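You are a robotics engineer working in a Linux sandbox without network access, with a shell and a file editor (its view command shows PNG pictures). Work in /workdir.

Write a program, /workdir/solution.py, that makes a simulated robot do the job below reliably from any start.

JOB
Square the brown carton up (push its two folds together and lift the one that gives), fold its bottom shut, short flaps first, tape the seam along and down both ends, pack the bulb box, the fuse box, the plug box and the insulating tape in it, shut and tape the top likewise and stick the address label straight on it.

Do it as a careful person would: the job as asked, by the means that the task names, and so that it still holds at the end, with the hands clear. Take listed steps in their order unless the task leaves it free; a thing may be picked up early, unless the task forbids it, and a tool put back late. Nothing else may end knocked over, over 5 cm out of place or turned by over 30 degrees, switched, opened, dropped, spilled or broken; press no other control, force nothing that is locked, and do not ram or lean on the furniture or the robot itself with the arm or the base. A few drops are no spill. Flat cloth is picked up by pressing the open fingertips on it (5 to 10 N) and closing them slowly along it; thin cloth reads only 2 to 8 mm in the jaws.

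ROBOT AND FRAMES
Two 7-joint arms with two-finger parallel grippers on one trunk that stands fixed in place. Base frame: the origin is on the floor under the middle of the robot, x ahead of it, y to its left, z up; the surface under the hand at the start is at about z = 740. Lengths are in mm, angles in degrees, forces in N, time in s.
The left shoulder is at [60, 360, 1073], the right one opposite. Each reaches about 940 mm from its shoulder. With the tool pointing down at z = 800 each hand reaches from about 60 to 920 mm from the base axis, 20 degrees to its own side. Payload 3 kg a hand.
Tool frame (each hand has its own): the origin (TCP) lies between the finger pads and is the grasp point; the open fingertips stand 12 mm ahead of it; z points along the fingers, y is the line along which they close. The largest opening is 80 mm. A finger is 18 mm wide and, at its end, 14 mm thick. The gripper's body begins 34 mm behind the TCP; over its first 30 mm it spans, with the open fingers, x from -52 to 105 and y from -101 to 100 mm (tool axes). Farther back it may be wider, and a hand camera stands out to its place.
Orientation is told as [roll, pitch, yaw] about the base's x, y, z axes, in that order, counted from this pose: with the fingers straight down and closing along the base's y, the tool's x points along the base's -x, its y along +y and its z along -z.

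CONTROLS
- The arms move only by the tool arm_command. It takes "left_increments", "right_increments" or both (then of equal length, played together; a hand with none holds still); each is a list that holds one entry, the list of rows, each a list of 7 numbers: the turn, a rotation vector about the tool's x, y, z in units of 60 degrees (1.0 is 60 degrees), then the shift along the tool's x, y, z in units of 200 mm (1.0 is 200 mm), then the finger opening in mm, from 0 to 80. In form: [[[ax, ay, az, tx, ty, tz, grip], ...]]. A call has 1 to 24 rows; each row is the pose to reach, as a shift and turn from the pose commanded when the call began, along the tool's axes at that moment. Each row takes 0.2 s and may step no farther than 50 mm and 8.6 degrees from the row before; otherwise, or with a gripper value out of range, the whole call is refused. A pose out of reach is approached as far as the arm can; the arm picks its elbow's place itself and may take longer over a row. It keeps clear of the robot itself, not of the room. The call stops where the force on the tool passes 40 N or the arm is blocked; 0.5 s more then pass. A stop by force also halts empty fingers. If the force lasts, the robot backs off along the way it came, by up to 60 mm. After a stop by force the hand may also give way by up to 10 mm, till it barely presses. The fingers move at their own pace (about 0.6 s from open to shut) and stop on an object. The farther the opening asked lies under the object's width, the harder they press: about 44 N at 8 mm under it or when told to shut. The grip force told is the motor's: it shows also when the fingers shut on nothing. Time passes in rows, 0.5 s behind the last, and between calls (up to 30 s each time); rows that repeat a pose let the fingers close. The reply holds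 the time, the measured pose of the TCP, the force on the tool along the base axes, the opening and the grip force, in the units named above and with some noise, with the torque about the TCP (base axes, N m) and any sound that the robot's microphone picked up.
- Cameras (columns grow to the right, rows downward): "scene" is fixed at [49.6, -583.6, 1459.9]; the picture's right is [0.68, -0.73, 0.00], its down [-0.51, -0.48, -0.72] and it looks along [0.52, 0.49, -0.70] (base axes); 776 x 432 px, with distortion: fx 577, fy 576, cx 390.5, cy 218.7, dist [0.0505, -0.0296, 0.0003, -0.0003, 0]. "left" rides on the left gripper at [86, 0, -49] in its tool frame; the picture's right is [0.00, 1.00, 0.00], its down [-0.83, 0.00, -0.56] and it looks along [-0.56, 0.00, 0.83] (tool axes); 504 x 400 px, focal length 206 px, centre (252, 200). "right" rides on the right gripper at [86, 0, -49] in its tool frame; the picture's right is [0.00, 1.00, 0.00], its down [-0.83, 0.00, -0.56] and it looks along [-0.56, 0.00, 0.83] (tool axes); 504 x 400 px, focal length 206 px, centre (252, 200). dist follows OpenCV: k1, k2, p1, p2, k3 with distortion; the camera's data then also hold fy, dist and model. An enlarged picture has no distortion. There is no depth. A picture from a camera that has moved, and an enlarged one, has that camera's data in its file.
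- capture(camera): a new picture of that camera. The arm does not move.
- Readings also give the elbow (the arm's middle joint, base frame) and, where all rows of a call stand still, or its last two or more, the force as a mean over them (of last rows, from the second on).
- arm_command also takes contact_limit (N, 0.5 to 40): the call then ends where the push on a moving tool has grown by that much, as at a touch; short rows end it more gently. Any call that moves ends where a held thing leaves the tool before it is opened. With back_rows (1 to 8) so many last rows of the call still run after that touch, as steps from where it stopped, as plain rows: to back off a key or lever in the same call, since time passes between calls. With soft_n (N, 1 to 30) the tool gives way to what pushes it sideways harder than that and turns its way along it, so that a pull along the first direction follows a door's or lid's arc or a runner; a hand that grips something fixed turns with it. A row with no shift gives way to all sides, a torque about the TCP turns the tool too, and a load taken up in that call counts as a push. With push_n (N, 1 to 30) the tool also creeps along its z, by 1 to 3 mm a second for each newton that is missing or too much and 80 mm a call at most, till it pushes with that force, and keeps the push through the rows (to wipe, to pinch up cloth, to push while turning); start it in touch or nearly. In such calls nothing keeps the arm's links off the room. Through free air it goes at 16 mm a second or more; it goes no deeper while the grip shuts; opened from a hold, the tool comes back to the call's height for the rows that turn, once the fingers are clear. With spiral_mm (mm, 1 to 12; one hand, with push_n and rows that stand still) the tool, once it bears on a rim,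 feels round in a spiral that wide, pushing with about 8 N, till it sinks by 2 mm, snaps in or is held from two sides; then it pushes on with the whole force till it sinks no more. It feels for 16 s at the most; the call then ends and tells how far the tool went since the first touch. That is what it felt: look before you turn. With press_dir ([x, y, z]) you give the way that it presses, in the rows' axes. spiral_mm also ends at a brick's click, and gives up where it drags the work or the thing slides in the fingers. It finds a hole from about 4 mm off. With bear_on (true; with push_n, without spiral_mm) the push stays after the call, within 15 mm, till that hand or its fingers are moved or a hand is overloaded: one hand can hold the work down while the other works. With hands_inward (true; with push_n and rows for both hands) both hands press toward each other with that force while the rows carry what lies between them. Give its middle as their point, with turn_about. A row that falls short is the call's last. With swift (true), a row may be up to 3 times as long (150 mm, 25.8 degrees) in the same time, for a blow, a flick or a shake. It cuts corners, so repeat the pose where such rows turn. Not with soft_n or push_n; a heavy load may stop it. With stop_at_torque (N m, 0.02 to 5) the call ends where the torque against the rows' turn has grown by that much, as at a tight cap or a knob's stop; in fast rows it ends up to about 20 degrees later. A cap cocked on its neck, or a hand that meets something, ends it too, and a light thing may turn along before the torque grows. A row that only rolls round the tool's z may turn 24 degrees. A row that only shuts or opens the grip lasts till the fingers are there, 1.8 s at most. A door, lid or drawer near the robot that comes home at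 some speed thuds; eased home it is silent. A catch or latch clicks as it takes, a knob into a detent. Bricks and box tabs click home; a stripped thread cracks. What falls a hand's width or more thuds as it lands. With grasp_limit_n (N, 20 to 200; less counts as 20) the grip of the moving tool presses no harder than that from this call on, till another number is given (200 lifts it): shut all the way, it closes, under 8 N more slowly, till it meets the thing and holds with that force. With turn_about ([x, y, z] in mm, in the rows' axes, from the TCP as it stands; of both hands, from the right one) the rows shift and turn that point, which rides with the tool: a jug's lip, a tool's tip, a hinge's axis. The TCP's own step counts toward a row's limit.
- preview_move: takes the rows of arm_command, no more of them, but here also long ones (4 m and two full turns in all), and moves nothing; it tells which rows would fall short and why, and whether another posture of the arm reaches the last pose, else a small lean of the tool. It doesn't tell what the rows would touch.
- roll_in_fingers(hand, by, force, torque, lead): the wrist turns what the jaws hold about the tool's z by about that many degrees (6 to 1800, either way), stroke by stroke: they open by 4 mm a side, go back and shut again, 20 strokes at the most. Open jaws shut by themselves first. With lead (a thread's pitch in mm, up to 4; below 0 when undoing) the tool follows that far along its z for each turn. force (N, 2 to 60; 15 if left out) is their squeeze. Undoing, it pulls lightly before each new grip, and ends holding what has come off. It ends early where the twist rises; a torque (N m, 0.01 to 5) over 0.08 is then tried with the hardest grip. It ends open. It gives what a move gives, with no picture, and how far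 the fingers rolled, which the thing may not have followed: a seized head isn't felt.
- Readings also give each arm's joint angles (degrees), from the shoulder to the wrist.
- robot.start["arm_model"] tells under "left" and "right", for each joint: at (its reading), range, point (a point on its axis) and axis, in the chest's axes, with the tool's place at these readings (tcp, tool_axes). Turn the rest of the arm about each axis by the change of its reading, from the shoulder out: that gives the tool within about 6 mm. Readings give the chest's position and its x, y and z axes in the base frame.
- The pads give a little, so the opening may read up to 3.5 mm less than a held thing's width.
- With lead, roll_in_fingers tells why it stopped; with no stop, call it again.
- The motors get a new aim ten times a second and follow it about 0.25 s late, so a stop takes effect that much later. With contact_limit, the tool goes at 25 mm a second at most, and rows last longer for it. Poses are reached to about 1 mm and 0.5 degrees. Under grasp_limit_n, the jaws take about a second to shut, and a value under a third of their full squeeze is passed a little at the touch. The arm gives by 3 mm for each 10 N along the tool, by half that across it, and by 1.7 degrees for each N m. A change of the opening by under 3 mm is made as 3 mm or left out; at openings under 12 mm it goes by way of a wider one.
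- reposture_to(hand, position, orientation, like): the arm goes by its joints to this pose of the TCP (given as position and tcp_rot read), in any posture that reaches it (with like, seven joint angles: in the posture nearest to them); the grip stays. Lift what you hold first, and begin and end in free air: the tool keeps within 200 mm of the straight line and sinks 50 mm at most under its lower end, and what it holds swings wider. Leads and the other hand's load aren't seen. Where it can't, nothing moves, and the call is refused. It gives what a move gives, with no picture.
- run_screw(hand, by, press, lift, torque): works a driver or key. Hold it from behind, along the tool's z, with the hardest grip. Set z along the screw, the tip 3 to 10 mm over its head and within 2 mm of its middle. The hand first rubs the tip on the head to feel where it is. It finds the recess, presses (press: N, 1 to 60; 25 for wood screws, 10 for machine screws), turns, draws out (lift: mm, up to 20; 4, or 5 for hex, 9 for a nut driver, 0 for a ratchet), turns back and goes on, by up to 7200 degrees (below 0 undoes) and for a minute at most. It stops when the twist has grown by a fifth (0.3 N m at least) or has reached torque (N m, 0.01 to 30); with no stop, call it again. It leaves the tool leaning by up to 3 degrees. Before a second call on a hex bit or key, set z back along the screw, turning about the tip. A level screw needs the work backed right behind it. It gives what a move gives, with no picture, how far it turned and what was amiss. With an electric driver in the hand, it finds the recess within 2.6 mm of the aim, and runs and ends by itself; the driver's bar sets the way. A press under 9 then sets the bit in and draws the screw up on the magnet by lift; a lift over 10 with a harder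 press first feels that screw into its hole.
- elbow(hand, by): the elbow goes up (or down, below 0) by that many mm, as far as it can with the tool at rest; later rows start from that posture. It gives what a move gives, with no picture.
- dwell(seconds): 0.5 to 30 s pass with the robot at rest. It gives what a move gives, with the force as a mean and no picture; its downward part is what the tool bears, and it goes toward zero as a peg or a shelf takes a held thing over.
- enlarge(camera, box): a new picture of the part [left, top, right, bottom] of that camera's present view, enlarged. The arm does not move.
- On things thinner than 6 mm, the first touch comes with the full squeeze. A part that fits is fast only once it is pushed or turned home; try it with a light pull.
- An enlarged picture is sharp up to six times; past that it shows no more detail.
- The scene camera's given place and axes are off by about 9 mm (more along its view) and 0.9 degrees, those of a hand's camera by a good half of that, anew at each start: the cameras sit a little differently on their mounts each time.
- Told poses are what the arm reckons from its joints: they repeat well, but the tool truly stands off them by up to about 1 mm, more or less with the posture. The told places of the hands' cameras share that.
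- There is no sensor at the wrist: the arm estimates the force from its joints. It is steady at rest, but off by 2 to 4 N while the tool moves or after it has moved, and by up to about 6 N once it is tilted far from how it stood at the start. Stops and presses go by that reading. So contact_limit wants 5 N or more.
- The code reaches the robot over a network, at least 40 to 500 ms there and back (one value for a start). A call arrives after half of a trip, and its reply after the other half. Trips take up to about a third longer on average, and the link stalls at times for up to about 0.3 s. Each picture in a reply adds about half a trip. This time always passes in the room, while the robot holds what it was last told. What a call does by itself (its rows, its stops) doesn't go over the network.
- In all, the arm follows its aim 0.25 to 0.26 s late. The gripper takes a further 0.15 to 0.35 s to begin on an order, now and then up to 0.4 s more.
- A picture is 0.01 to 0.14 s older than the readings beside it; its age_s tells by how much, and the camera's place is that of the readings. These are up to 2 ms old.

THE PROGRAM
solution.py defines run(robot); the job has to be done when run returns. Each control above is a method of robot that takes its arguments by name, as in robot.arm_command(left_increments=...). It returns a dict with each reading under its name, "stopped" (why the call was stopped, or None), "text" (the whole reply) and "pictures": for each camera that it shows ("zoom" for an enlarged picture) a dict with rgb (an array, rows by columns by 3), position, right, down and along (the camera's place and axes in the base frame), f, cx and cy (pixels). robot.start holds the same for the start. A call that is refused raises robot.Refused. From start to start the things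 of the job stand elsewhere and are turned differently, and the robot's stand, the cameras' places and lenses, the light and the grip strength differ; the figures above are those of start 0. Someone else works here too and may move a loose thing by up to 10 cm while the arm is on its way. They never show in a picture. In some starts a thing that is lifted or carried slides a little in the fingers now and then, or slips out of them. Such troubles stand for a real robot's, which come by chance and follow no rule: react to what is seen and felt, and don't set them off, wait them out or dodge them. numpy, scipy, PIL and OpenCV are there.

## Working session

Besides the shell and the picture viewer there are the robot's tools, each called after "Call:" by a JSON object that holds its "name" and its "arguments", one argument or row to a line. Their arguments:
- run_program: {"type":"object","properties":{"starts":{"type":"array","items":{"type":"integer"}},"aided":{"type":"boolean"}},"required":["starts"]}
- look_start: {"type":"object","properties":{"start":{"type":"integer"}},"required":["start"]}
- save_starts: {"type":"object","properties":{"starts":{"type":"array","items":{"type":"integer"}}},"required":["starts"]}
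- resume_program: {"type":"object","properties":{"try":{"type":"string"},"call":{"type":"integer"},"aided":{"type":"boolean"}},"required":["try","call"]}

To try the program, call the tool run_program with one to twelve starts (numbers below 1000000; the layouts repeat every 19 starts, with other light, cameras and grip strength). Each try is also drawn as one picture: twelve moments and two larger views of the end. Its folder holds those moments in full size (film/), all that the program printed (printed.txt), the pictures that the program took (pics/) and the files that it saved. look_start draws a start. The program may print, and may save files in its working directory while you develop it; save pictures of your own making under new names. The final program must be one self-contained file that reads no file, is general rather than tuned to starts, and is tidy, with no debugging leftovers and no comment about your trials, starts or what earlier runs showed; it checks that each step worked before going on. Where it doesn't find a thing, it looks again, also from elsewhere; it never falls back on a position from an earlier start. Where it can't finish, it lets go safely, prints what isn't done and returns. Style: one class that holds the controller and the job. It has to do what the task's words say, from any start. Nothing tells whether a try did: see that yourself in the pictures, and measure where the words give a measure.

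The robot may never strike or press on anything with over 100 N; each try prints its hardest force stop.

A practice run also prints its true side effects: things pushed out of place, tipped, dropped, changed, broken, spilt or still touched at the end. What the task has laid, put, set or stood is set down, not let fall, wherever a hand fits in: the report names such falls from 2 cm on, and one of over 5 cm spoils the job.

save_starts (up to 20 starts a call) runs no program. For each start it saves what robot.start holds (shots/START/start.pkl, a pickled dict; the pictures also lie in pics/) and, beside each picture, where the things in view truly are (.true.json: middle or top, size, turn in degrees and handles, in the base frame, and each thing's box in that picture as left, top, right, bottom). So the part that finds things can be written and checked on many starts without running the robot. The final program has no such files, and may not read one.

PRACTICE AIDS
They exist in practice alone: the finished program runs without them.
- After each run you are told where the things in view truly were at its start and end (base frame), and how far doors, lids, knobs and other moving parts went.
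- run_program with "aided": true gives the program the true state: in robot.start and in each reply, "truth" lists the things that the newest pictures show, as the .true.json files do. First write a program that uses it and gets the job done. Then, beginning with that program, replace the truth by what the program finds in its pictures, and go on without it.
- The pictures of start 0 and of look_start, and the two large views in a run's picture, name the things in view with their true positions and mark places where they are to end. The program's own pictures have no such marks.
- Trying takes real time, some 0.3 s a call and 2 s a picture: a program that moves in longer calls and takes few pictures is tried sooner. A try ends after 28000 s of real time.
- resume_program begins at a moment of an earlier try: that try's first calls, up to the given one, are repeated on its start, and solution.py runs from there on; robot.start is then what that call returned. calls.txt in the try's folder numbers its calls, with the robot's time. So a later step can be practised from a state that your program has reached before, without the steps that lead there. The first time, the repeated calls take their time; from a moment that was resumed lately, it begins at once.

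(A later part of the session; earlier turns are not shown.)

```bash
cd /workdir && cat src/b_motion.py
```

```text
    def __init__(self, robot):
        self.robot = robot
        self.now = robot.start
        self.rng = np.random.default_rng(1)
        self.chains = {hand: self.chain_of(robot.start, hand) for hand in HANDS}
        self.aim = {hand: (*self.pose(hand), min(self.opening(hand), 80)) for hand in HANDS}
        self.trail = []
        self.loads = {hand: NO_LOAD for hand in HANDS}
        self.held = None
        self.mounts = {hand: np.zeros(6) for hand in HANDS}
        self.lens = {hand: {key: robot.start['pictures'][hand][key] for key in ('f', 'cx', 'cy')} for hand in HANDS}
        self.things = {}
        self.places = {}
        self.lies = {name: ways_to_lie(name)[0] for name in (*GOODS, 'tape gun')}
        self.desk = None
        self.stance, self.skew, self.flaps = 'lying', 88.0, np.zeros(4)
        self.seat, self.gun_home = GUN_SEAT, None
        self.strokes = self.strokes_seen = self.rips = 0
        self.packed, self.jumbled, self.packing_side, self.retakes = set(), False, 1, 0
        self.missed, self.label_taken = [], False

    # ------------------------------------------------------------------ moving

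    def pose(self, hand):
        turn = Rotation.from_euler('xyz', self.now[hand + '_tcp_rot'], degrees=True)
        return vec(*self.now[hand + '_position']), turn.as_matrix() @ FINGERS_DOWN

    def angles(self, hand):
        return vec(*self.now[hand + '_joint angles'])

    def opening(self, hand):
        return self.now[hand + '_gripper_width']

    def move(self, step=30, turn=7, hold=0, wait=0, options=None, **paths):
        """Runs one leg: the hands through their poses, then rows at rest.  False if it was cut short."""
        paths = rows_between(self.aim, paths, step, turn)
        rows = [dict(self.aim, **dict(zip(paths, poses))) for poses in zip(*paths.values())]
        rows += rows[-1:] * hold
        for first in range(0, len(rows), 24):
            batch = rows[first:first + 24]
            increments = {hand + '_increments': [[increment(self.aim[hand], row[hand]) for row in batch]]
                          for hand in paths}
            self.now = self.robot.arm_command(**increments, **(options or {}))
            self.rips += len(re.findall(r'\brip\b', self.now['text']))
            if self.now['stopped'] or 'out of reach' in self.now['text']:
                last = np.argmin([sum(np.linalg.norm(row[hand][0] - self.pose(hand)[0]) for hand in paths)
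                                  for row in batch])
                self.trail += [self.aim] + batch[:last]
                self.aim = dict(self.aim, **{hand: (*self.pose(hand), batch[last][hand][2]) for hand in paths})
                return False
            self.trail += [self.aim] + batch[:-1]
            self.aim = batch[-1]
        if wait:
            self.now = self.robot.dwell(seconds=wait)
        return True

    def play(self, legs):
        """Runs the legs.  If the last of several is out of reach, each hand goes as far as it can."""
        for leg in legs:
            if self.move(**leg):
                continue
            if self.now['stopped'] or leg is legs[0] or leg is not legs[-1]:
                raise RuntimeError(self.now['stopped'] or 'a pose is out of reach')
            for hand in leg.keys() & HANDS:
                if not self.move(**{hand: leg[hand]}):
                    self.move(**{hand: [shifted(self.aim[hand], 80 * UP)]})

    def grip(self, hand, opening, **options):
        self.play([{hand: [shifted(self.aim[hand], 0, opening)], 'hold': 4, 'options': options}])

    def lower(self, hand, pose, limit, step=8):
        """Moves to a pose unless something is in the way.  The joints' friction can feign a touch, so one counts
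        only if it is felt again at the same spot."""
        for again in range(5):
            before = self.aim[hand][0]
            if self.move(step=step, hold=2, options={'contact_limit': limit + 3 * bool(again)}, **{hand: [pose]}):
                return True
            if again and np.linalg.norm(self.aim[hand][0] - before) < 4:
                break
            step = 3
        return False

    def feel(self, hand, poses, felt):
        """Steps through the poses till felt(change of the force, change of the opening).  Gives that pose's number."""
        force, opening = vec(*self.now[hand + '_force']), self.opening(hand)
        for number, pose in enumerate(poses):
            self.play([{hand: [pose], 'step': 3, 'hold': 2}])
            if felt(self.now[hand + '_force'] - force, self.opening(hand) - opening):
                return number
        raise RuntimeError('the hand feels nothing where it should')

    def retrace(self):
        """Takes the hands back along the way they came since they were staged."""
        for _, rows in itertools.groupby(self.trail[::-1], lambda row: [row[hand][2] for hand in HANDS]):
            rows = list(rows)
            self.move(hold=3, **{hand: [shifted(self.aim[hand], 0, rows[0][hand][2])] for hand in HANDS})
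            if not self.move(**{hand: [row[hand] for row in rows] for hand in HANDS}):
                self.rise()
                break
        self.trail = []

    def rise(self):
        """Takes the hands a little off the carton and straight up."""
        for hand in HANDS[::-1]:
            pose = self.aim[hand]
            if (pose[0][2] + hand_spheres(80)[:, :3] @ pose[1][2]).min() < 1040:
                away = 15 * unit((pose[0] - self.places['carton']) * (1, 1, 0))
                self.move(step=10, **{hand: [shifted(pose, away), shifted(pose, away + 150 * UP)]})
        self.trail = []

    def reposture(self, hand, angles, pose=None):
        position, axes = pose[:2] if pose else (part[0] for part in self.forward(hand, angles[None])[:2])
        turn = roll_pitch_yaw(axes @ FINGERS_DOWN)
        self.now = self.robot.reposture_to(hand=hand, position=position.tolist(), orientation=turn.tolist(),
                                           like=angles.tolist())
        reached = self.pose(hand) if self.now['stopped'] else (position, axes)
        self.aim = dict(self.aim, **{hand: (*reached, self.aim[hand][2])})
        self.trail = []
        if self.now['stopped']:
            raise RuntimeError(self.now['stopped'])

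    def stage(self, legs, but=('carton',)):
        """Brings the hands to the first poses of the legs, in postures from which they can run them,
        clear of all things but the named ones.  An idle hand is parked."""
        postures = {}
        if legs:
            (cost,), (postures,) = self.rate(legs, [ORIGIN], 150, True, but)
            if cost >= NO_GO:
                raise RuntimeError('no posture of the arms fits')
        firsts = {hand: next((leg[hand][0] for leg in legs if hand in leg), PARKED[hand]) for hand in HANDS}
        goals = {hand: postures[hand] if hand in postures else self.parked(hand) for hand in HANDS}
        for attempt in range(4):
            try:
                for hand, route in self.routes(goals, attempt):
                    for angles in route:
                        last = np.allclose(angles, goals[hand])
                        if np.abs(angles - self.angles(hand)).max() > 4 or (last and hand in postures):
                            self.reposture(hand, angles, firsts[hand] if last else None)
                return
            except self.robot.Refused:
                continue
        raise RuntimeError('no free way for the arms')

    def routes(self, goals, caution):
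        """Routes for both arms, one after the other; with caution, by way of a parked arm and of detours."""
        start = {hand: self.angles(hand) for hand in HANDS}

        def gap(hand, angles, other):
            return self.gap_between(self.arm_spheres(hand, angles), self.arm_spheres(HANDS[hand == 'left'], other))

        needed = min(60, gap('left', goals['left'], goals['right']) - 5)
        plans = [[(first, start[first], goals[first], start[second]),
                  (second, start[second], goals[second], goals[first])]
                 for first, second in (HANDS, HANDS[::-1]) if not caution]
        for first, second in (HANDS, HANDS[::-1])[::-1 if caution % 2 else 1]:
            aside = self.parked(first)
            plans.append([(first, start[first], aside, start[second]), (second, start[second], goals[second], aside),
                          (first, aside, goals[first], goals[second])])
        for plan in plans:
            if all(gap(hand, goal, other) > needed for hand, _, goal, other in plan):
                routes = [(move[0], self.route(*move, caution > 1)) for move in plan]
                if all(route for _, route in routes):
                    return routes
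        raise RuntimeError('no free way for the arms')

    def perform(self, legs, but=('carton',)):
        self.stage(legs, but)
        self.play(legs)

    # ------------------------------------------------------------------ planning

    @staticmethod
    def chain_of(start, hand):
        model, chest, origin = start['arm_model'][hand], np.array(start['chest axes']), vec(*start['chest position'])
        axes = np.array([unit(axis @ chest) for axis in np.array(model['axis'])])
        crosses = np.array([np.cross(np.eye(3), axis) for axis in axes])
        return {'at': vec(*model['at']), 'axes': axes, 'points': origin + np.array(model['point']) @ chest,
                'crosses': crosses, 'squares': crosses @ crosses, 'range': np.array(model['range']).T,
                'tcp': origin + vec(*model['tcp']) @ chest, 'tool': (np.array(model['tool_axes']) @ chest).T}

    def forward(self, hand, angles):
        """For many postures: the tool's position and axes, and each joint's axis and a point on it."""
        chain = self.chains[hand]
        change = (angles - chain['at'])[..., None, None]
        turns = np.eye(3) + sin(change) * chain['crosses'] + (1 - cos(change)) * chain['squares']
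        turn, shift = np.tile(np.eye(3), (len(angles), 1, 1)), 0
        axes, points = [], []
        for i in range(7):
            axes.append(turn @ chain['axes'][i])
            points.append(turn @ chain['points'][i] + shift)
            turn = turn @ turns[:, i]
            shift = points[-1] - turn @ chain['points'][i]
        return turn @ chain['tcp'] + shift, turn @ chain['tool'], np.stack(axes, 1), np.stack(points, 1)

    def toward(self, hand, angles, positions, frames):
        """One least-change step of many postures toward their poses, and how far off they were."""
        tcp, tool, axes, points = self.forward(hand, angles)
        turn = frames @ tool.transpose(0, 2, 1)
        swing = (turn[:, [2, 0, 1], [1, 2, 0]] - turn[:, [1, 2, 0], [2, 0, 1]]) / 2
        size = np.linalg.norm(swing, axis=1, keepdims=True) + 1e-9
        swing *= np.arctan2(size, (np.trace(turn, axis1=1, axis2=2)[:, None] - 1) / 2) / size
        error = np.hstack([(positions - tcp) / 300, swing])
        slopes = np.concatenate([np.cross(axes, tcp[:, None] - points) / 300, axes], 2)
        change = (slopes @ np.linalg.solve(slopes.transpose(0, 2, 1) @ slopes + 1e-4 * np.eye(6), error[..., None]))
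        change = np.degrees(change[..., 0])
        change /= np.maximum(np.abs(change).max(1, keepdims=True) / 30, 1)
        return angles + change, 300 * np.linalg.norm(error, axis=1)

    def arm_spheres(self, hand, angles):
        """Centres and radii of spheres that fill the arm from its base out, the hand and its load."""
        tcp, tool, axes, joints = self.forward(hand, angles.reshape(-1, 7))
        shoulder, bend, elbow, wrist = (joints[:, i] for i in (0, 2, 3, 5))
        links = [shoulder - 240 * UP, shoulder - 120 * UP, shoulder - 76 * axes[:, 1], shoulder + 76 * axes[:, 1],
                 (shoulder + bend) / 2, bend, elbow - 50 * axes[:, 3], elbow + 50 * axes[:, 3]]
        links += [wrist + share * (elbow - wrist) for share in (0.65, 0.3, 0)]
        links += [wrist + 0.15 * (elbow - wrist) + 75 * axes[:, 5], wrist + 82 * axes[:, 5]]
        spheres = np.vstack([hand_spheres(60), self.loads[hand]])
        centres = np.concatenate([np.stack(links, 1), tcp[:, None] + spheres[:, :3] @ tool.transpose(0, 2, 1)], 1)
        radii = np.r_[72, 72, 72, 72, 70, 70, 60, 60, 60, 58, 64, 50, 50, spheres[:, 3]]
        return centres.reshape(angles.shape[:-1] + (-1, 3)), radii

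    @staticmethod
    def part_of(spheres, part):
        return spheres[0][..., part, :], spheres[1][part]

    def own_gap(self, spheres):
        return np.minimum(self.gap_between(self.part_of(spheres, UPPER_ARM), self.part_of(spheres, WRIST_AND_HAND)),
                          self.gap_between(self.part_of(spheres, WRIST), TRUNK))

    @staticmethod
    def gap_between(one, other):
        """Least gap between two sets of spheres, each (centres, radii)."""
        squares = ((one[0] ** 2).sum(-1)[..., None] + (other[0] ** 2).sum(-1)[..., None, :]
                   - 2 * one[0] @ np.swapaxes(other[0], -1, -2))
        return (np.sqrt(np.maximum(squares, 0)) - one[1][:, None] - other[1]).min((-1, -2))

    def obstacles(self, *but):
        return [part for name, solids in self.things.items() if name not in but for part in solids]

    def postures_for(self, hand, positions, frames, tries, but):
        """Postures from which the arm follows each of many paths.  Gives for each its path's number,
        its cost, and the joint angles on the way."""
        low, high = self.chains[hand]['range']
        seeds = EASY_POSTURE + POSTURE_SPREAD * np.random.default_rng(2).normal(size=(tries, 7))
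        seeds[:2] = self.angles(hand), EASY_POSTURE
        owners = np.repeat(np.arange(positions.shape[1]), tries)
        angles = np.tile(seeds, (positions.shape[1], 1))
        for _ in range(16):
            angles, off = self.toward(hand, np.clip(angles, low + 8, high - 8), positions[0, owners], frames[0, owners])
        found = np.flatnonzero(off < 2)
        found = found[np.unique(np.column_stack([owners, angles // 12])[found], axis=0, return_index=True)[1]]
        owners, way, worst = owners[found], [angles[found]], np.zeros(len(found))
        for position, frame in zip(positions[1:], frames[1:]):
            angles, _ = self.toward(hand, way[-1], position[owners], frame[owners])
            angles, off = self.toward(hand, angles, position[owners], frame[owners])
            way.append(angles)
            worst = np.maximum(worst, off)
        way = np.array(way)
        costs = (penalty(np.minimum(way - low - vec(0, 0, 0, 12, 0, 0, 0), high - way).min((0, 2)), 18, 2)
                 + penalty(np.abs(np.diff(way, axis=0, prepend=way[:1])).max((0, 2)), 20, 40) + NO_GO * (worst > 20)
                 + 0.3 * (((way - EASY_POSTURE) / POSTURE_SPREAD) ** 2).mean(0).sum(1))
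        fit = costs < NO_GO
        owners, costs, way = owners[fit], costs[fit], way[:, fit]
        if len(owners):
            spheres = self.arm_spheres(hand, way[::2])
            centres, radii = self.part_of(spheres, FOREARM)
            room = np.minimum(gaps(centres, self.obstacles(*but)), centres[..., 2] - TABLE) - radii
            costs += penalty(room.min((0, 2)), 45, 5) + penalty(self.own_gap(spheres).min(0), 55, 12)
        return owners, costs, way

    def rate(self, legs, places, tries=16, from_here=False, but=('carton',)):
        """What it costs to run the legs at each of the places, and the best postures to begin from."""
        if len(places) > 40:
            parts = [self.rate(legs, places[i:i + 40], tries, from_here, but) for i in range(0, len(places), 40)]
            return np.concatenate([costs for costs, _ in parts]), [start for _, starts in parts for start in starts]
        rows = {hand: [next(leg[hand][0] for leg in legs if hand in leg)]
                for hand in HANDS if any(hand in leg for leg in legs)}
        for leg in legs:
            start = {hand: path[-1] for hand, path in rows.items()}
            steps = rows_between(start, {hand: leg.get(hand, [start[hand]]) for hand in rows}, 15, 4)
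            count = len(next(iter(steps.values())))
            for i in range(count):
                apart = max(max(np.linalg.norm(steps[hand][i][0] - path[-1][0]) / 45,
                                angle_between(steps[hand][i][1], path[-1][1]) / 10) for hand, path in rows.items())
                if apart > (1 if i < count - 1 else 0.2):
                    for hand, path in rows.items():
                        path.append(steps[hand][i])
        turns = np.array([yawed(place[2]) for place in places])
        costs, paths = np.zeros(len(places)), {}
        for hand, path in rows.items():
            positions = np.array([turns @ pose[0] for pose in path]) + np.asarray(places) * (1, 1, 0)
            paths[hand] = positions, np.array([turns @ pose[1] for pose in path])
            room = np.inf
            for position, frame, pose in zip(*paths[hand], path):
                spheres = np.vstack([hand_spheres(pose[2]), self.loads[hand]])
                centres = position[:, None] + spheres[:, :3] @ frame.transpose(0, 2, 1)
                room = np.minimum(room, (gaps(centres, self.obstacles(*but)) - spheres[:, 3]).min(1))
            costs += penalty(room, 25, 1)
        if len(rows) == 2:
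            spheres = hand_spheres(80)
            left, right = (np.array([p + spheres[:, :3] @ a.T for p, a, _ in rows[hand]]) for hand in HANDS)
            costs += penalty(self.gap_between((left, spheres[:, 3]), (right, spheres[:, 3])).min(), 20, 0)
        clear = np.flatnonzero(costs < NO_GO)
        best = [None] * len(places)
        if not len(clear):
            return costs, best
        choices = {hand: self.postures_for(hand, positions[:, clear], frames[:, clear], tries, but)
                   for hand, (positions, frames) in paths.items()}
        for number, index in enumerate(clear):
            options = {}
            for hand, (owners, cost, way) in choices.items():
                mine = np.flatnonzero(owners == number)
                cost = cost[mine] + from_here * 0.01 * np.abs(way[0, mine] - self.angles(hand)).max(1)
                order = cost.argsort()[:12 if from_here else 4]
                options[hand] = cost[order], way[:, mine[order]]
            if min(len(cost) for cost, _ in options.values()) == 0:
                costs[index] += 3 * NO_GO
                continue
            total = next(iter(options.values()))[0]
            if len(options) == 2:
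                left = self.arm_spheres('left', options['left'][1][::2, :, None])
                right = self.arm_spheres('right', options['right'][1][::2, None])
                gap = np.minimum(self.gap_between(self.part_of(left, ARM), right),
                                 self.gap_between(left, self.part_of(right, ARM))).min(0)
                total = options['left'][0][:, None] + options['right'][0] + penalty(gap, 90, 35)
            picks = np.unravel_index(total.argmin(), total.shape)
            costs[index] += total.min()
            best[index] = {hand: options[hand][1][0, pick] for hand, pick in zip(options, picks)}
        return costs, best

    def parked(self, hand):
        angles = EASY_POSTURE[None]
        for _ in range(12):
            angles, _ = self.toward(hand, angles, PARKED[hand][0][None], PARKED[hand][1][None])
        return angles[0]

    def route(self, hand, start, goal, other, detour):
        """Postures, a short way apart, that lead to the goal clear of everything; None if there are none."""
        other = self.arm_spheres(HANDS[hand == 'left'], other)
        low, high = self.chains[hand]['range']

        def room(angles):
            spheres = self.arm_spheres(hand, angles)
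            centres, radii = self.part_of(spheres, np.s_[FOREARM.start:])
            free = np.minimum(gaps(centres, self.obstacles()), centres[..., 2] - TABLE - 20) - radii
            return np.stack([free.min(-1), self.own_gap(spheres) - 15, self.gap_between(spheres, other) - 25], -1)

        needed = np.minimum(room(np.array([start, goal])).min(0) - 3, 35)
        vias = ((start + goal) / 2)[None]
        for spread in (0, 15, 30, 45)[detour:]:
            if spread:
                middles = np.where(self.rng.random((120, 1)) < 0.7, (start + goal) / 2, self.parked(hand))
                vias = np.clip(middles + spread * self.rng.normal(size=(120, 7)), low + 12, high - 12)
            shares = np.linspace(0, 1, 14)[:, None, None]
            ways = np.concatenate([start + shares * (vias - start), vias + shares * (goal - vias)])
            lengths = np.linalg.norm(vias - start, axis=1) + np.linalg.norm(goal - vias, axis=1)
            lengths[(room(ways) < needed).any((0, 2))] = np.inf
            if np.isfinite(lengths.min()):
                stops = [start, vias[lengths.argmin()], goal] if spread else [start, goal]
                stride = 25 if len(self.loads[hand]) else 45
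                return [angles for one, two in zip(stops, stops[1:])
                        for angles in np.linspace(one, two, int(np.abs(two - one).max() / stride) + 2)[1:]]
        return None
```

```bash
cd /workdir && sed -n 985,1147p src/d_job.py; sed -n 1,341p src/a_head.py
```

```text
        return [{hand: tips((-50, 110, 30), (-35, 3, 30)), 'step': 15}, {hand: tips((14, 0, 30)), 'step': 5, 'hold': 1},
                {hand: tips((19, 12, 30)), 'step': 4}, {hand: tips((19, 13, 0)), 'hold': 6},
                {hand: tips((21, 28, 0), (27, 38, 0), (29, 51, 0), (35, 62, 0)), 'step': 4},
                {hand: tips((35, 150, 0)), 'step': 8}]

    def label_laying(self, hand, flip, azimuth=None):
        """With an azimuth, the left hand holds the carton from there while the finger is pulled off the glue."""
        def tips(*rows):
            return [self.label_pose(vec(-57, LABEL_ASIDE, self.top()), flip, *row) for row in rows]

        legs = [{hand: tips((48, 150, 38, 0), (48, 80, 38, 0)), 'step': 6, 'hold': 1},
                {hand: tips((47, 72, 38, 0), (36, 62, 38, 0), (30, 50, 40, 0), (28, 38, 42, 0), (26, 28, 46, 0),
                            (26, 20, 50, 0)), 'step': 3, 'hold': 1},
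                {hand: tips((26, 20, 50, 12)), 'hold': 3}, {hand: tips((0, 45, 50, 12)), 'step': 3},
                {hand: tips((-30, 110, 50, 12)), 'step': 10}]
        if azimuth is None:
            return legs
        over, near, down = (self.holding_down(88, z, azimuth) for z in (90, 20, -4))
        aside = shifted(over, vec(0, 90, 30))
        return [*legs[:2], {'left': [aside, over, near]}, {'left': [down], 'step': 6, 'hold': 2}, *legs[2:],
                {'left': [over], 'step': 15}]

    def laying_costs(self, places, tries=20):
        """How well the label can be laid at each of the places, best with the carton held."""
        return np.minimum(self.rate(self.label_laying('right', 1, 40), places, tries)[0] / 2,
                          self.rate(self.label_laying('left', 1), places, tries)[0] + 20)

    def label_access(self, place):
        return self.access(place, SHUT, at_place(self.label_taking('right', 1), self.places['label']), 'label')

    def label_pressing(self, hand, flip):
        """Both fingertips on each third of the label."""
        def tips(x, z):
            return touching(vec(x, LABEL_ASIDE, self.top() + z), yawed(90 - 90 * flip) @ FINGERS_DOWN, 12 * UP, 24)

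        return [{hand: [tips(x, z) for z in heights]} for x in (-42, 0, 42) for heights in ((25, 6), (-6,), (25,))]

    def label_seen(self):
        """The label's place on the carton, from the carton's own; None if it isn't seen there."""
        frame = self.frame_of(False)
        hand = self.face(vec(*frame[:2], self.top()), (260, 320), range(-60, 61, 30), (75, 85))
        view = self.look(hand, self.things['carton'], 20)
        shape = [solid((0, 0, self.top() - TABLE), (57, 38, 0.2), colour='white')]
        quality, place = self.locate([view], shape, frame, 90, 45, 10)
        return (place - frame) @ yawed(frame[2]) if quality > 0.15 else None

    def label(self):
        if not self.label_taken or self.label_seen() is None:
            hand = self.face(vec(*self.places['label'][:2], LABEL_LEVEL), (220, 280), range(-60, 61, 30), (65, 80))
            if not self.find_near(hand, 'label', 8):
                return False
            self.lay_label()
        place = self.label_seen()
        if place is None:
            return False
        frame = self.frame_of(False)
        frame += yawed(frame[2]) @ (place - LABEL_ASIDE * LEFT)
        legs = min((at_place(self.label_pressing(hand, flip), frame) for hand in HANDS for flip in (1, -1)),
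                   key=self.cost_of)
        hand, = legs[0]
        self.stage(legs)
        for near, down, up in zip(legs[::3], legs[1::3], legs[2::3]):
            self.play([dict(near, hold=2)])
            self.feel(hand, rows_between(self.aim, down, 1.5, 1)[hand], lambda force, _: force[2] > 9)
            self.play([up])
        self.rise()
        if abs(place[2]) > 5:
            print(f'The label sits {abs(place[2]):.0f} degrees askew.')
        return True

    def label_ways(self):
        """Ways to bring the label on the carton where that stands: cost, hand, flip, the legs to take and to lay it."""
        for hand, flip in itertools.product(HANDS, (1, -1)):
            taking = at_place(self.label_taking(hand, flip), self.places['label'])
            cost = self.cost_of(taking, ['label'])
            for azimuth in (None, 20, 40, 60) if hand == 'right' else (None,):
                laying = at_place(self.label_laying(hand, flip, azimuth), self.frame_of(False))
                yield cost + self.cost_of(laying) + 40 * (azimuth is None), hand, flip, taking, laying

    def lay_label(self):
        """Peels the label off its feeder by its near edge and lays it on the carton, the far edge first."""
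        def lay():
            self.perform(laying)
            self.empty(hand)

        if min(way[0] for way in self.label_ways()) >= NO_GO:
            self.carry_for([self.laying_costs], False, 100, self.label_access)
        _, hand, flip, taking, laying = min(self.label_ways(), key=lambda way: way[0])
        self.perform(taking, ('label', 'carton'))
        self.label_taken = True
        self.held, self.loads[hand] = (hand, 'label', lay), np.array([(0, -flip * 30, 45, 55)])
        lay()
        self.see_carton()

    # ------------------------------------------------------------------ the job

    def pick_up(self, hand, name, put_back):
        self.held, self.missed = (hand, name, put_back), []
        del self.things[name]

    def put_down(self, hand, name, place):
        self.empty(hand)
        self.note(name, place)

    def empty(self, hand):
        self.held, self.loads[hand], self.seat, self.trail = None, NO_LOAD, GUN_SEAT, []

    def holds(self, hand):
        return self.opening(hand) > 10 and self.now[hand + '_grip_force'] > 5

    def let_go(self):
        """Takes the hands off the work, puts back what they hold, and finds what they have dropped."""
        self.now = self.robot.dwell(seconds=1)
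        self.rise()
        if self.held:
            hand, name, put_back = self.held
            if name == 'label' or self.holds(hand):
                put_back()
            else:
                self.grip(hand, 80, grasp_limit_n=200)
                self.empty(hand)
                self.places[name] = vec(*self.aim[hand][0][:2], 0)
                self.find_again(name)
        if self.desk:
            self.see_carton()

    def attempt(self, step):
        """Runs a step, if the hands are empty, and tells whether it has worked."""
        for action in [step] * (not self.held) + [self.let_go] * 2:
            try:
                return bool(action())
            except (RuntimeError, ValueError, LookupError, self.robot.Refused) as trouble:
                print(f'Trouble: {trouble}')
        return False

    def steps(self):
        def shutting(end):
            return [(f'folding the short {end} flaps', self.fold_short),
                    (f'folding the long {end} flaps', self.fold_long), (f'taping the {end}', self.tape)]

        return [('finding the things', self.survey), ('squaring the carton', self.square_up),
                ('standing it up', self.stand_up), *shutting('bottom'), ('putting the tape gun back', self.fetch_gun),
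                ('tipping it on end', self.tip_on_end), ('tipping it upright', self.tip_upright),
                ('spreading the flaps', self.spread_flaps),
                *[(f'packing the {name}', functools.partial(self.pack, name)) for name in GOODS],
                ('raising the flaps', self.raise_flaps), *shutting('top'), ('sticking the label on', self.label),
                ('putting the tape gun back', self.fetch_gun), ('clearing the hands', self.clear)]

    def clear(self):
        self.stage([])
        return True

    def run(self):
        steps = self.steps()
        for number, (_, step) in enumerate(steps):
            if not any(self.attempt(step) for _ in range(4)):
                print('Not done: ' + ', '.join(name for name, _ in steps[number:-1]) + '.')
                self.attempt(self.clear)
                return


def run(robot):
    Packer(robot).run()
"""Erects a flat carton, packs it, tapes it and labels it, with two arms.

Lengths are in mm, angles in degrees.  A pose is (position, axes, finger opening).  A place is
(x, y, yaw) on the table.  A solid is (centre, axes, half sizes, colour, number of sides).
"""
import functools
import itertools
import re

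import cv2
import numpy as np
from scipy.spatial.transform import Rotation

TABLE = 740.0
AHEAD, LEFT, UP = np.eye(3)
ORIGIN = np.zeros(3)
FINGERS_DOWN = np.diag([-1.0, 1.0, -1.0])
HANDS = ('left', 'right')
SIDE = {'left': 1, 'right': -1}

# The hand camera in the tool frame: its place, and its right, down and along as columns.
CAMERA_AT = np.array([86.0, 0.0, -49.0])
CAMERA_AXES = np.array([[0.0, -0.8269, -0.5623], [1.0, 0.0, 0.0], [0.0, -0.5623, 0.8269]])

# Mean and spread of log(red / green) and log(blue / green).
COLOURS = {
    'kraft': (0.21, -0.40, 0.11, 0.14), 'wood': (0.60, -0.60, 0.14, 0.35),
    'white': (0.01, -0.07, 0.08, 0.08), 'slate': (-0.12, 0.10, 0.14, 0.16),
    'yellow': (0.15, -1.05, 0.12, 0.35), 'red': (0.88, -0.15, 0.35, 0.13),
    'blue': (-0.45, 0.40, 0.22, 0.18), 'green': (-0.58, -0.54, 0.32, 0.28),
    'orange': (0.43, -0.85, 0.10, 0.25), 'crimson': (0.97, -0.21, 0.33, 0.16),
}

# The carton: inner half sizes, card thickness, half heights of the walls, lengths of the flaps.
HALF_LENGTH, HALF_WIDTH, CARD = 110.0, 75.0, 3.5
LONG_WALL, SHORT_WALL, LONG_FLAP, SHORT_FLAP = 50.5, 46.5, 75.0, 77.0
MIDDLE_LEVEL = {'lying': TABLE + HALF_WIDTH + CARD, 'inverted': TABLE + LONG_WALL + LONG_FLAP,
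                'on end': TABLE + HALF_LENGTH + CARD, 'upright': TABLE + LONG_WALL + CARD / 2}
OPEN, SPREAD, SPRUNG, SHUT = (0, 0, 0, 0), (-52, 0, -52, 0), (51, 90, 51, 90), (90, 90, 90, 90)

# Size and colour of what is packed.
GOODS = {
    'bulb box': ((85, 40, 40), 'yellow'), 'fuse box': ((66, 42, 24), 'crimson'),
    'plug box': ((60, 52, 40), 'blue'), 'insulating tape': ((54, 54, 19), 'green'),
}
# Where each goes in the carton: how far left of its middle, on what, and how long it may lie across.
SLOTS = {'bulb box': (-29, None, 85), 'fuse box': (-32, 'bulb box', 66),
         'plug box': (45, None, 54), 'insulating tape': (42, 'plug box', 54)}
LABEL_LEVEL, LABEL_ASIDE = TABLE + 75, 36.0

# The tape gun, in the frame of a hand that comes square on its handle: its roller, and spheres (x, y, z, radius)
# that fill it.  Its seat is how it lies in the jaws: shifted along x and z, and pitched.  It is taken at the
# pitch to which its weight would turn it.
GUN_SEAT = np.array([22.8, -7.0, 17.3])
ROLLER, ROLLER_RADIUS, HANDLE = np.array([-194.2, -36.5, 0.0]), 12.0, 22.0
ROLLER_OUT = HALF_LENGTH + CARD + ROLLER_RADIUS
GUN_SPHERES = np.array([(-91, 27, 0, 56), (-160, -15, 0, 28), (-188, -32, 0, 20), (45, 0, 0, 18), (88, 0, 0, 18)])

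# A comfortable posture, the spread of the postures that are tried, and where an idle hand waits.
EASY_POSTURE = np.array([0.0, -10, 0, 125, 0, 65, -20])
POSTURE_SPREAD = np.array([45.0, 30, 45, 15, 85, 30, 70])
PARKED = {hand: (np.array([330.0, 560 * SIDE[hand], 1130]), FINGERS_DOWN, 80) for hand in HANDS}
ARM, UPPER_ARM, FOREARM, WRIST, WRIST_AND_HAND = np.s_[:11, :6, 6:13, 10:11, 11:]
TRUNK = (np.array([[0.0, 0, 900]]), np.array([150.0]))
NO_LOAD = np.zeros((0, 4))
NO_GO = 100


def vec(*values):
    return np.array(values, float)


def unit(v):
    return v / np.linalg.norm(v)


def sin(deg):
    return np.sin(np.radians(deg))


def cos(deg):
    return np.cos(np.radians(deg))


def wrap(deg, period=360):
    return (deg + period / 2) % period - period / 2


def heading(deg):
    return vec(cos(deg), sin(deg), 0)


def about(axis, deg):
    return Rotation.from_rotvec(np.radians(deg) * np.asarray(axis, float)).as_matrix()


def yawed(deg):
    return np.array([[cos(deg), -sin(deg), 0], [sin(deg), cos(deg), 0], [0, 0, 1]])


def axes_from(z, y):
    return np.column_stack([np.cross(y, z), y, z])


def roll_pitch_yaw(turn):
    yaw = np.degrees(np.arctan2(turn[1, 0], turn[0, 0]))
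    rest = yawed(-yaw) @ turn
    return np.r_[np.degrees(np.arctan2((-rest[1, 2], -rest[2, 0]), (rest[1, 1], rest[0, 0]))), yaw]


def angle_between(first, second):
    return np.degrees(np.arccos(np.clip((np.sum(first * second) - 1) / 2, -1, 1)))


def solid(centre, half, axes=np.eye(3), colour=None, sides=4):
    return vec(*centre), axes, vec(*half), colour, sides


def moved(solids, origin, axes):
    return [(origin + axes @ c, axes @ a, *rest) for c, a, *rest in solids]


def placed(solids, place):
    return moved(solids, vec(place[0], place[1], TABLE), yawed(place[2]))


def laid_out(points, places):
    """Points round the origin, set on the table at each of many places."""
    x, y, z = points.T
    c, s = cos(places[..., 2:]), sin(places[..., 2:])
    return np.stack([places[..., :1] + c * x - s * y, places[..., 1:2] + s * x + c * y, TABLE + z + 0 * c], -1)


def stacked(solids):
    return (np.array([s[i] for s in solids]) for i in range(3))


def carton_shape(stance, skew=0.0, flaps=OPEN):
    """The carton's panels over the origin.  The flaps (long, short, long, short) are the upper
    ones, as angles from open toward shut.  Its length runs along x unless it stands on end."""
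    width = HALF_WIDTH * vec(sin(skew), cos(skew), 0)
    length = vec(HALF_LENGTH, 0, 0)
    corners = [-length - width, length - width, length + width, width - length]
    lower = 90 if stance in ('on end', 'upright') else 0
    panels = []
    for i in range(4):
        start, end = corners[i], corners[(i + 1) % 4]
        along, half = unit(end - start), np.linalg.norm(end - start) / 2
        inward = np.cross(UP, along)
        middle = (start + end) / 2 - inward * CARD / 2
        hinge, flap = (SHORT_WALL, SHORT_FLAP) if i % 2 else (LONG_WALL, LONG_FLAP)
        panels.append(solid(middle, (half, CARD / 2, hinge), axes_from(UP, inward), 'kraft'))
        for way, angle in ((1, flaps[i]), (-1, lower)):
            tip = way * UP * cos(angle) + inward * sin(angle)
            panels.append(solid(middle + way * hinge * UP + tip * flap / 2, (half - 2, CARD / 2, flap / 2),
                                axes_from(tip, np.cross(tip, along)), 'kraft'))
    if stance == 'lying':
        return moved(panels, UP * (width[1] + CARD), about(AHEAD, 90))
    return moved(panels, UP * (MIDDLE_LEVEL[stance] - TABLE), about(LEFT, -90 if stance == 'on end' else 0))


def goods_shape(name, size):
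    return [solid(UP * size[2] / 2, vec(*size) / 2, colour=GOODS[name][1], sides=24 if 'tape' in name else 4)]


def gun_shape(roll=0):
    """The tape gun, from a spot on its handle.  It lies on its plate, or is rolled by 180 or by 90 either way."""
    nose = solid((175, -22 * cos(roll), 29), (34, 24, 29))
    if roll == 0:
        return [solid((-33, 0, 29), (64, 9, 15), colour='red'),
                solid((90, 24.5, 27.5), (53, 53, 25), colour='orange', sides=24),
                solid((90, 24.5, 52.8), (38, 38, 0.2), colour='red', sides=24), nose]
    if roll == 180:
        return [solid((-42, 0, 21), (55, 9, 15), colour='red'),
                solid((90, -24.5, 26), (53, 53, 25), colour='orange', sides=24),
                solid((80, -10, 54), (67, 33, 1)), nose]
    slope = about(LEFT, -7.3 if roll > 0 else -20)
    return moved([solid((64, 0, 11), (64, 15, 9), colour='red'),
                  solid((187, 0, 11 + 24.5 * sin(roll)), (53, 53, 25), about(AHEAD, 90), 'orange', 24),
                  solid((272, 0, 11 - 22 * sin(roll)), (34, 29, 24))], -97 * AHEAD, slope)


def held_gun_shape(seat):
    """The tape gun in the tool frame."""
    axes = about(LEFT, seat[2]) @ FINGERS_DOWN
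    return moved(gun_shape(), vec(seat[0], 0, seat[1]) - 29 * axes[:, 2], axes)


def label_shape():
    """The label, its length along x, and the feeder under it."""
    return [solid((0, 0, LABEL_LEVEL - TABLE), (57, 38, 0.2), colour='white'),
            solid((26, 0, 37), (59, 60, 37))]


def ways_to_lie(name):
    """How a loose thing can lie, the usual way first: a size with the height last, or the gun's roll."""
    if name not in GOODS:
        return [0, 180, 90, -90] if name == 'tape gun' else [None]
    size = GOODS[name][0]
    others = {other for other in itertools.permutations(size) if other[0] >= other[1]} - {size}
    return [size] + sorted(others) * name.endswith('box')


def leaflet_shape():
    """The standing leaflet, from the middle of its foot; it leans toward x."""
    lean = about(LEFT, 28.5)
    return [solid(lean @ vec(1, 0, 151), (1, 210.5, 151), lean, 'white')]


# The back of the desk is kept clear of as a whole: seen from the leaflet's foot, and from the box file beside it.
BACK_OF_DESK = [solid((360, 610, 160), (300, 400, 160)), solid((290, -610, 45), (300, 400, 45)),
                solid((330, 0, 400), (100, 1000, 400))]
BOX_FILE = [solid((0, 0, 150), (1, 30, 150), colour='slate'), solid((120, 0, 150), (119, 30, 150), colour='slate')]
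FROM_BOX_FILE = [solid((290, 362, 160), (300, 400, 160))]


def prism(sides):
    """Corners, and normals of the side faces, of a prism of half size one."""
    turns = np.arange(sides) * 360 / sides
    radius = 2 ** 0.5 if sides == 4 else 1
    corners = radius * np.column_stack([cos(turns - 180 / sides), sin(turns - 180 / sides)])
    return corners, np.column_stack([cos(turns), sin(turns)])


def ray_depths(eye, points, solids):
    """Where the ray to each point enters each solid, as a share of the way; inf where it misses."""
    centres, axes, halves = stacked(solids)
    halves = halves * np.array([[1, 1, 1] if s[4] == 4 else [0.85, 0.85, 1] for s in solids])
    origin = np.einsum('sji,sj->si', axes, eye - centres)
    way = np.einsum('sji,nj->nsi', axes, points - eye) + 1e-9
    one, two = (-halves - origin) / way, (halves - origin) / way
    enter, leave = np.minimum(one, two).max(-1), np.maximum(one, two).min(-1)
    return np.where((enter < leave) & (leave > 0), enter, np.inf)


def gaps(points, solids):
    """Distance of each point from the nearest solid."""
    least = np.full(points.shape[:-1], np.inf)
    for centre, axes, half, _, sides in solids:
        local = (points - centre) @ axes
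        out = np.abs(local) - half
        if sides > 4:
            out = np.stack([np.hypot(local[..., 0], local[..., 1]) - half[0], out[..., 2]], -1)
        outside = np.maximum(out, 0)
        least = np.minimum(least, np.sqrt((outside * outside).sum(-1)) + np.minimum(out.max(-1), 0))
    return least


def corners_of(solids):
    signs = np.array(list(itertools.product((-1, 1), repeat=3)))
    return np.vstack([centre + signs * half @ axes.T for centre, axes, half, _, _ in solids])


def bounds(solids):
    low, high = corners_of(solids).min(0), corners_of(solids).max(0)
    return solid((low + high) / 2, (high - low) / 2)


def hand_spheres(opening):
    """Spheres (x, y, z, radius) that fill the hand, its camera and its wrist, in the tool frame."""
    spheres = [(-42, 0, -62, 22), (92, 0, -66, 21), (55, 0, -82, 10), (0, 0, -130, 48), (0, 0, -185, 52),
               (0, 0, -240, 52)]
    spheres += [(0, y, z, 21) for y in np.linspace(-84, 84, 7) for z in (-55, -82)]
    for k in (-1, 1):
        spheres += [(0, k * (opening / 2 + 5), 3, 10), (0, k * (opening / 2 + 14), -22, 12),
                    (0, k * 92, -46, 15), (0, k * 70, -130, 26)]
    return np.array(spheres)


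def hand_points(opening):
    """Points on the edges of the hand's body, its block, its camera and its fingers, in the tool frame."""
    boxes = [((-20, -104, -100), (20, 104, -34)), ((-55, -17, -80), (-31, 17, -44)), ((74, -14, -82), (111, 14, -49)),
             ((-44, -30, -200), (44, 30, -110))]
    for k in (-1, 1):
        boxes += [((-9, k * opening / 2, -8), (9, k * (opening / 2 + 13), 12)),
                  ((-10, k * opening / 2, -34), (10, k * (opening / 2 + 24), -22))]
    return np.array([point for low, high in boxes for point in itertools.product(
        *(np.linspace(a, b, int(abs(b - a) / 25) + 2) for a, b in zip(low, high)))])


def penalty(value, good, bad):
    """Nothing while a value is on the good side, 10 at the bad mark, and very much beyond that."""
    share = np.maximum((good - value) / (good - bad), 0)
    return 10 * np.minimum(share, 3) ** 2 + 100 * (share > 1)


def rows_between(start, leg, step, turn):
    """Steps of the hands from their poses through those of a leg, all hands in time."""
    paths = {hand: leg[hand] for hand in HANDS if hand in leg}
    rows, last = {hand: [] for hand in paths}, dict(start)
    for i in range(max(len(path) for path in paths.values())):
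        goals = {hand: path[min(i, len(path) - 1)] for hand, path in paths.items()}
        count = int(max(max(np.linalg.norm(goal[0] - last[hand][0]) / step,
                            angle_between(goal[1], last[hand][1]) / turn) for hand, goal in goals.items()) + 0.999)
        for hand, (position, axes, opening) in goals.items():
            swing = Rotation.from_matrix(last[hand][1].T @ axes).as_rotvec()
            rows[hand] += [(last[hand][0] + share * (position - last[hand][0]),
                            last[hand][1] @ Rotation.from_rotvec(share * swing).as_matrix(), opening)
                           for share in np.linspace(0, 1, max(count, 1) + 1)[1:]]
        last.update(goals)
    return rows


def increment(start, pose):
    """A row of arm_command."""
    turn = np.degrees(Rotation.from_matrix(start[1].T @ pose[1]).as_rotvec())
    return np.r_[turn / 60, (pose[0] - start[0]) @ start[1] / 200, pose[2]].tolist()


def pose_at(pose, place):
    """A pose that was laid out round the origin, for a place."""
    return vec(place[0], place[1], 0) + yawed(place[2]) @ pose[0], yawed(place[2]) @ pose[1], pose[2]


def at_place(legs, place):
    return [{key: [pose_at(pose, place) for pose in value] if key in HANDS else value for key, value in leg.items()}
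            for leg in legs]


def touching(point, axes, spot, opening):
    """The pose that brings a spot of the tool frame to a point."""
    return point - axes @ spot, axes, opening


def shifted(pose, shift, opening=None):
    return pose[0] + shift, pose[1], pose[2] if opening is None else opening


def leaning(hand, lean):
    """Fingers down and closing along y, with the hand leaning out to its own side."""
    return about(AHEAD, -SIDE[hand] * lean) @ FINGERS_DOWN


def both(pose_of, rows, **pace):
    """A leg in which both hands go through pose_of(hand, *row)."""
    return dict({hand: [pose_of(hand, *row) for row in rows] for hand in HANDS}, **pace)


class Packer:
    """The controller of both arms and their cameras, and the job."""
```

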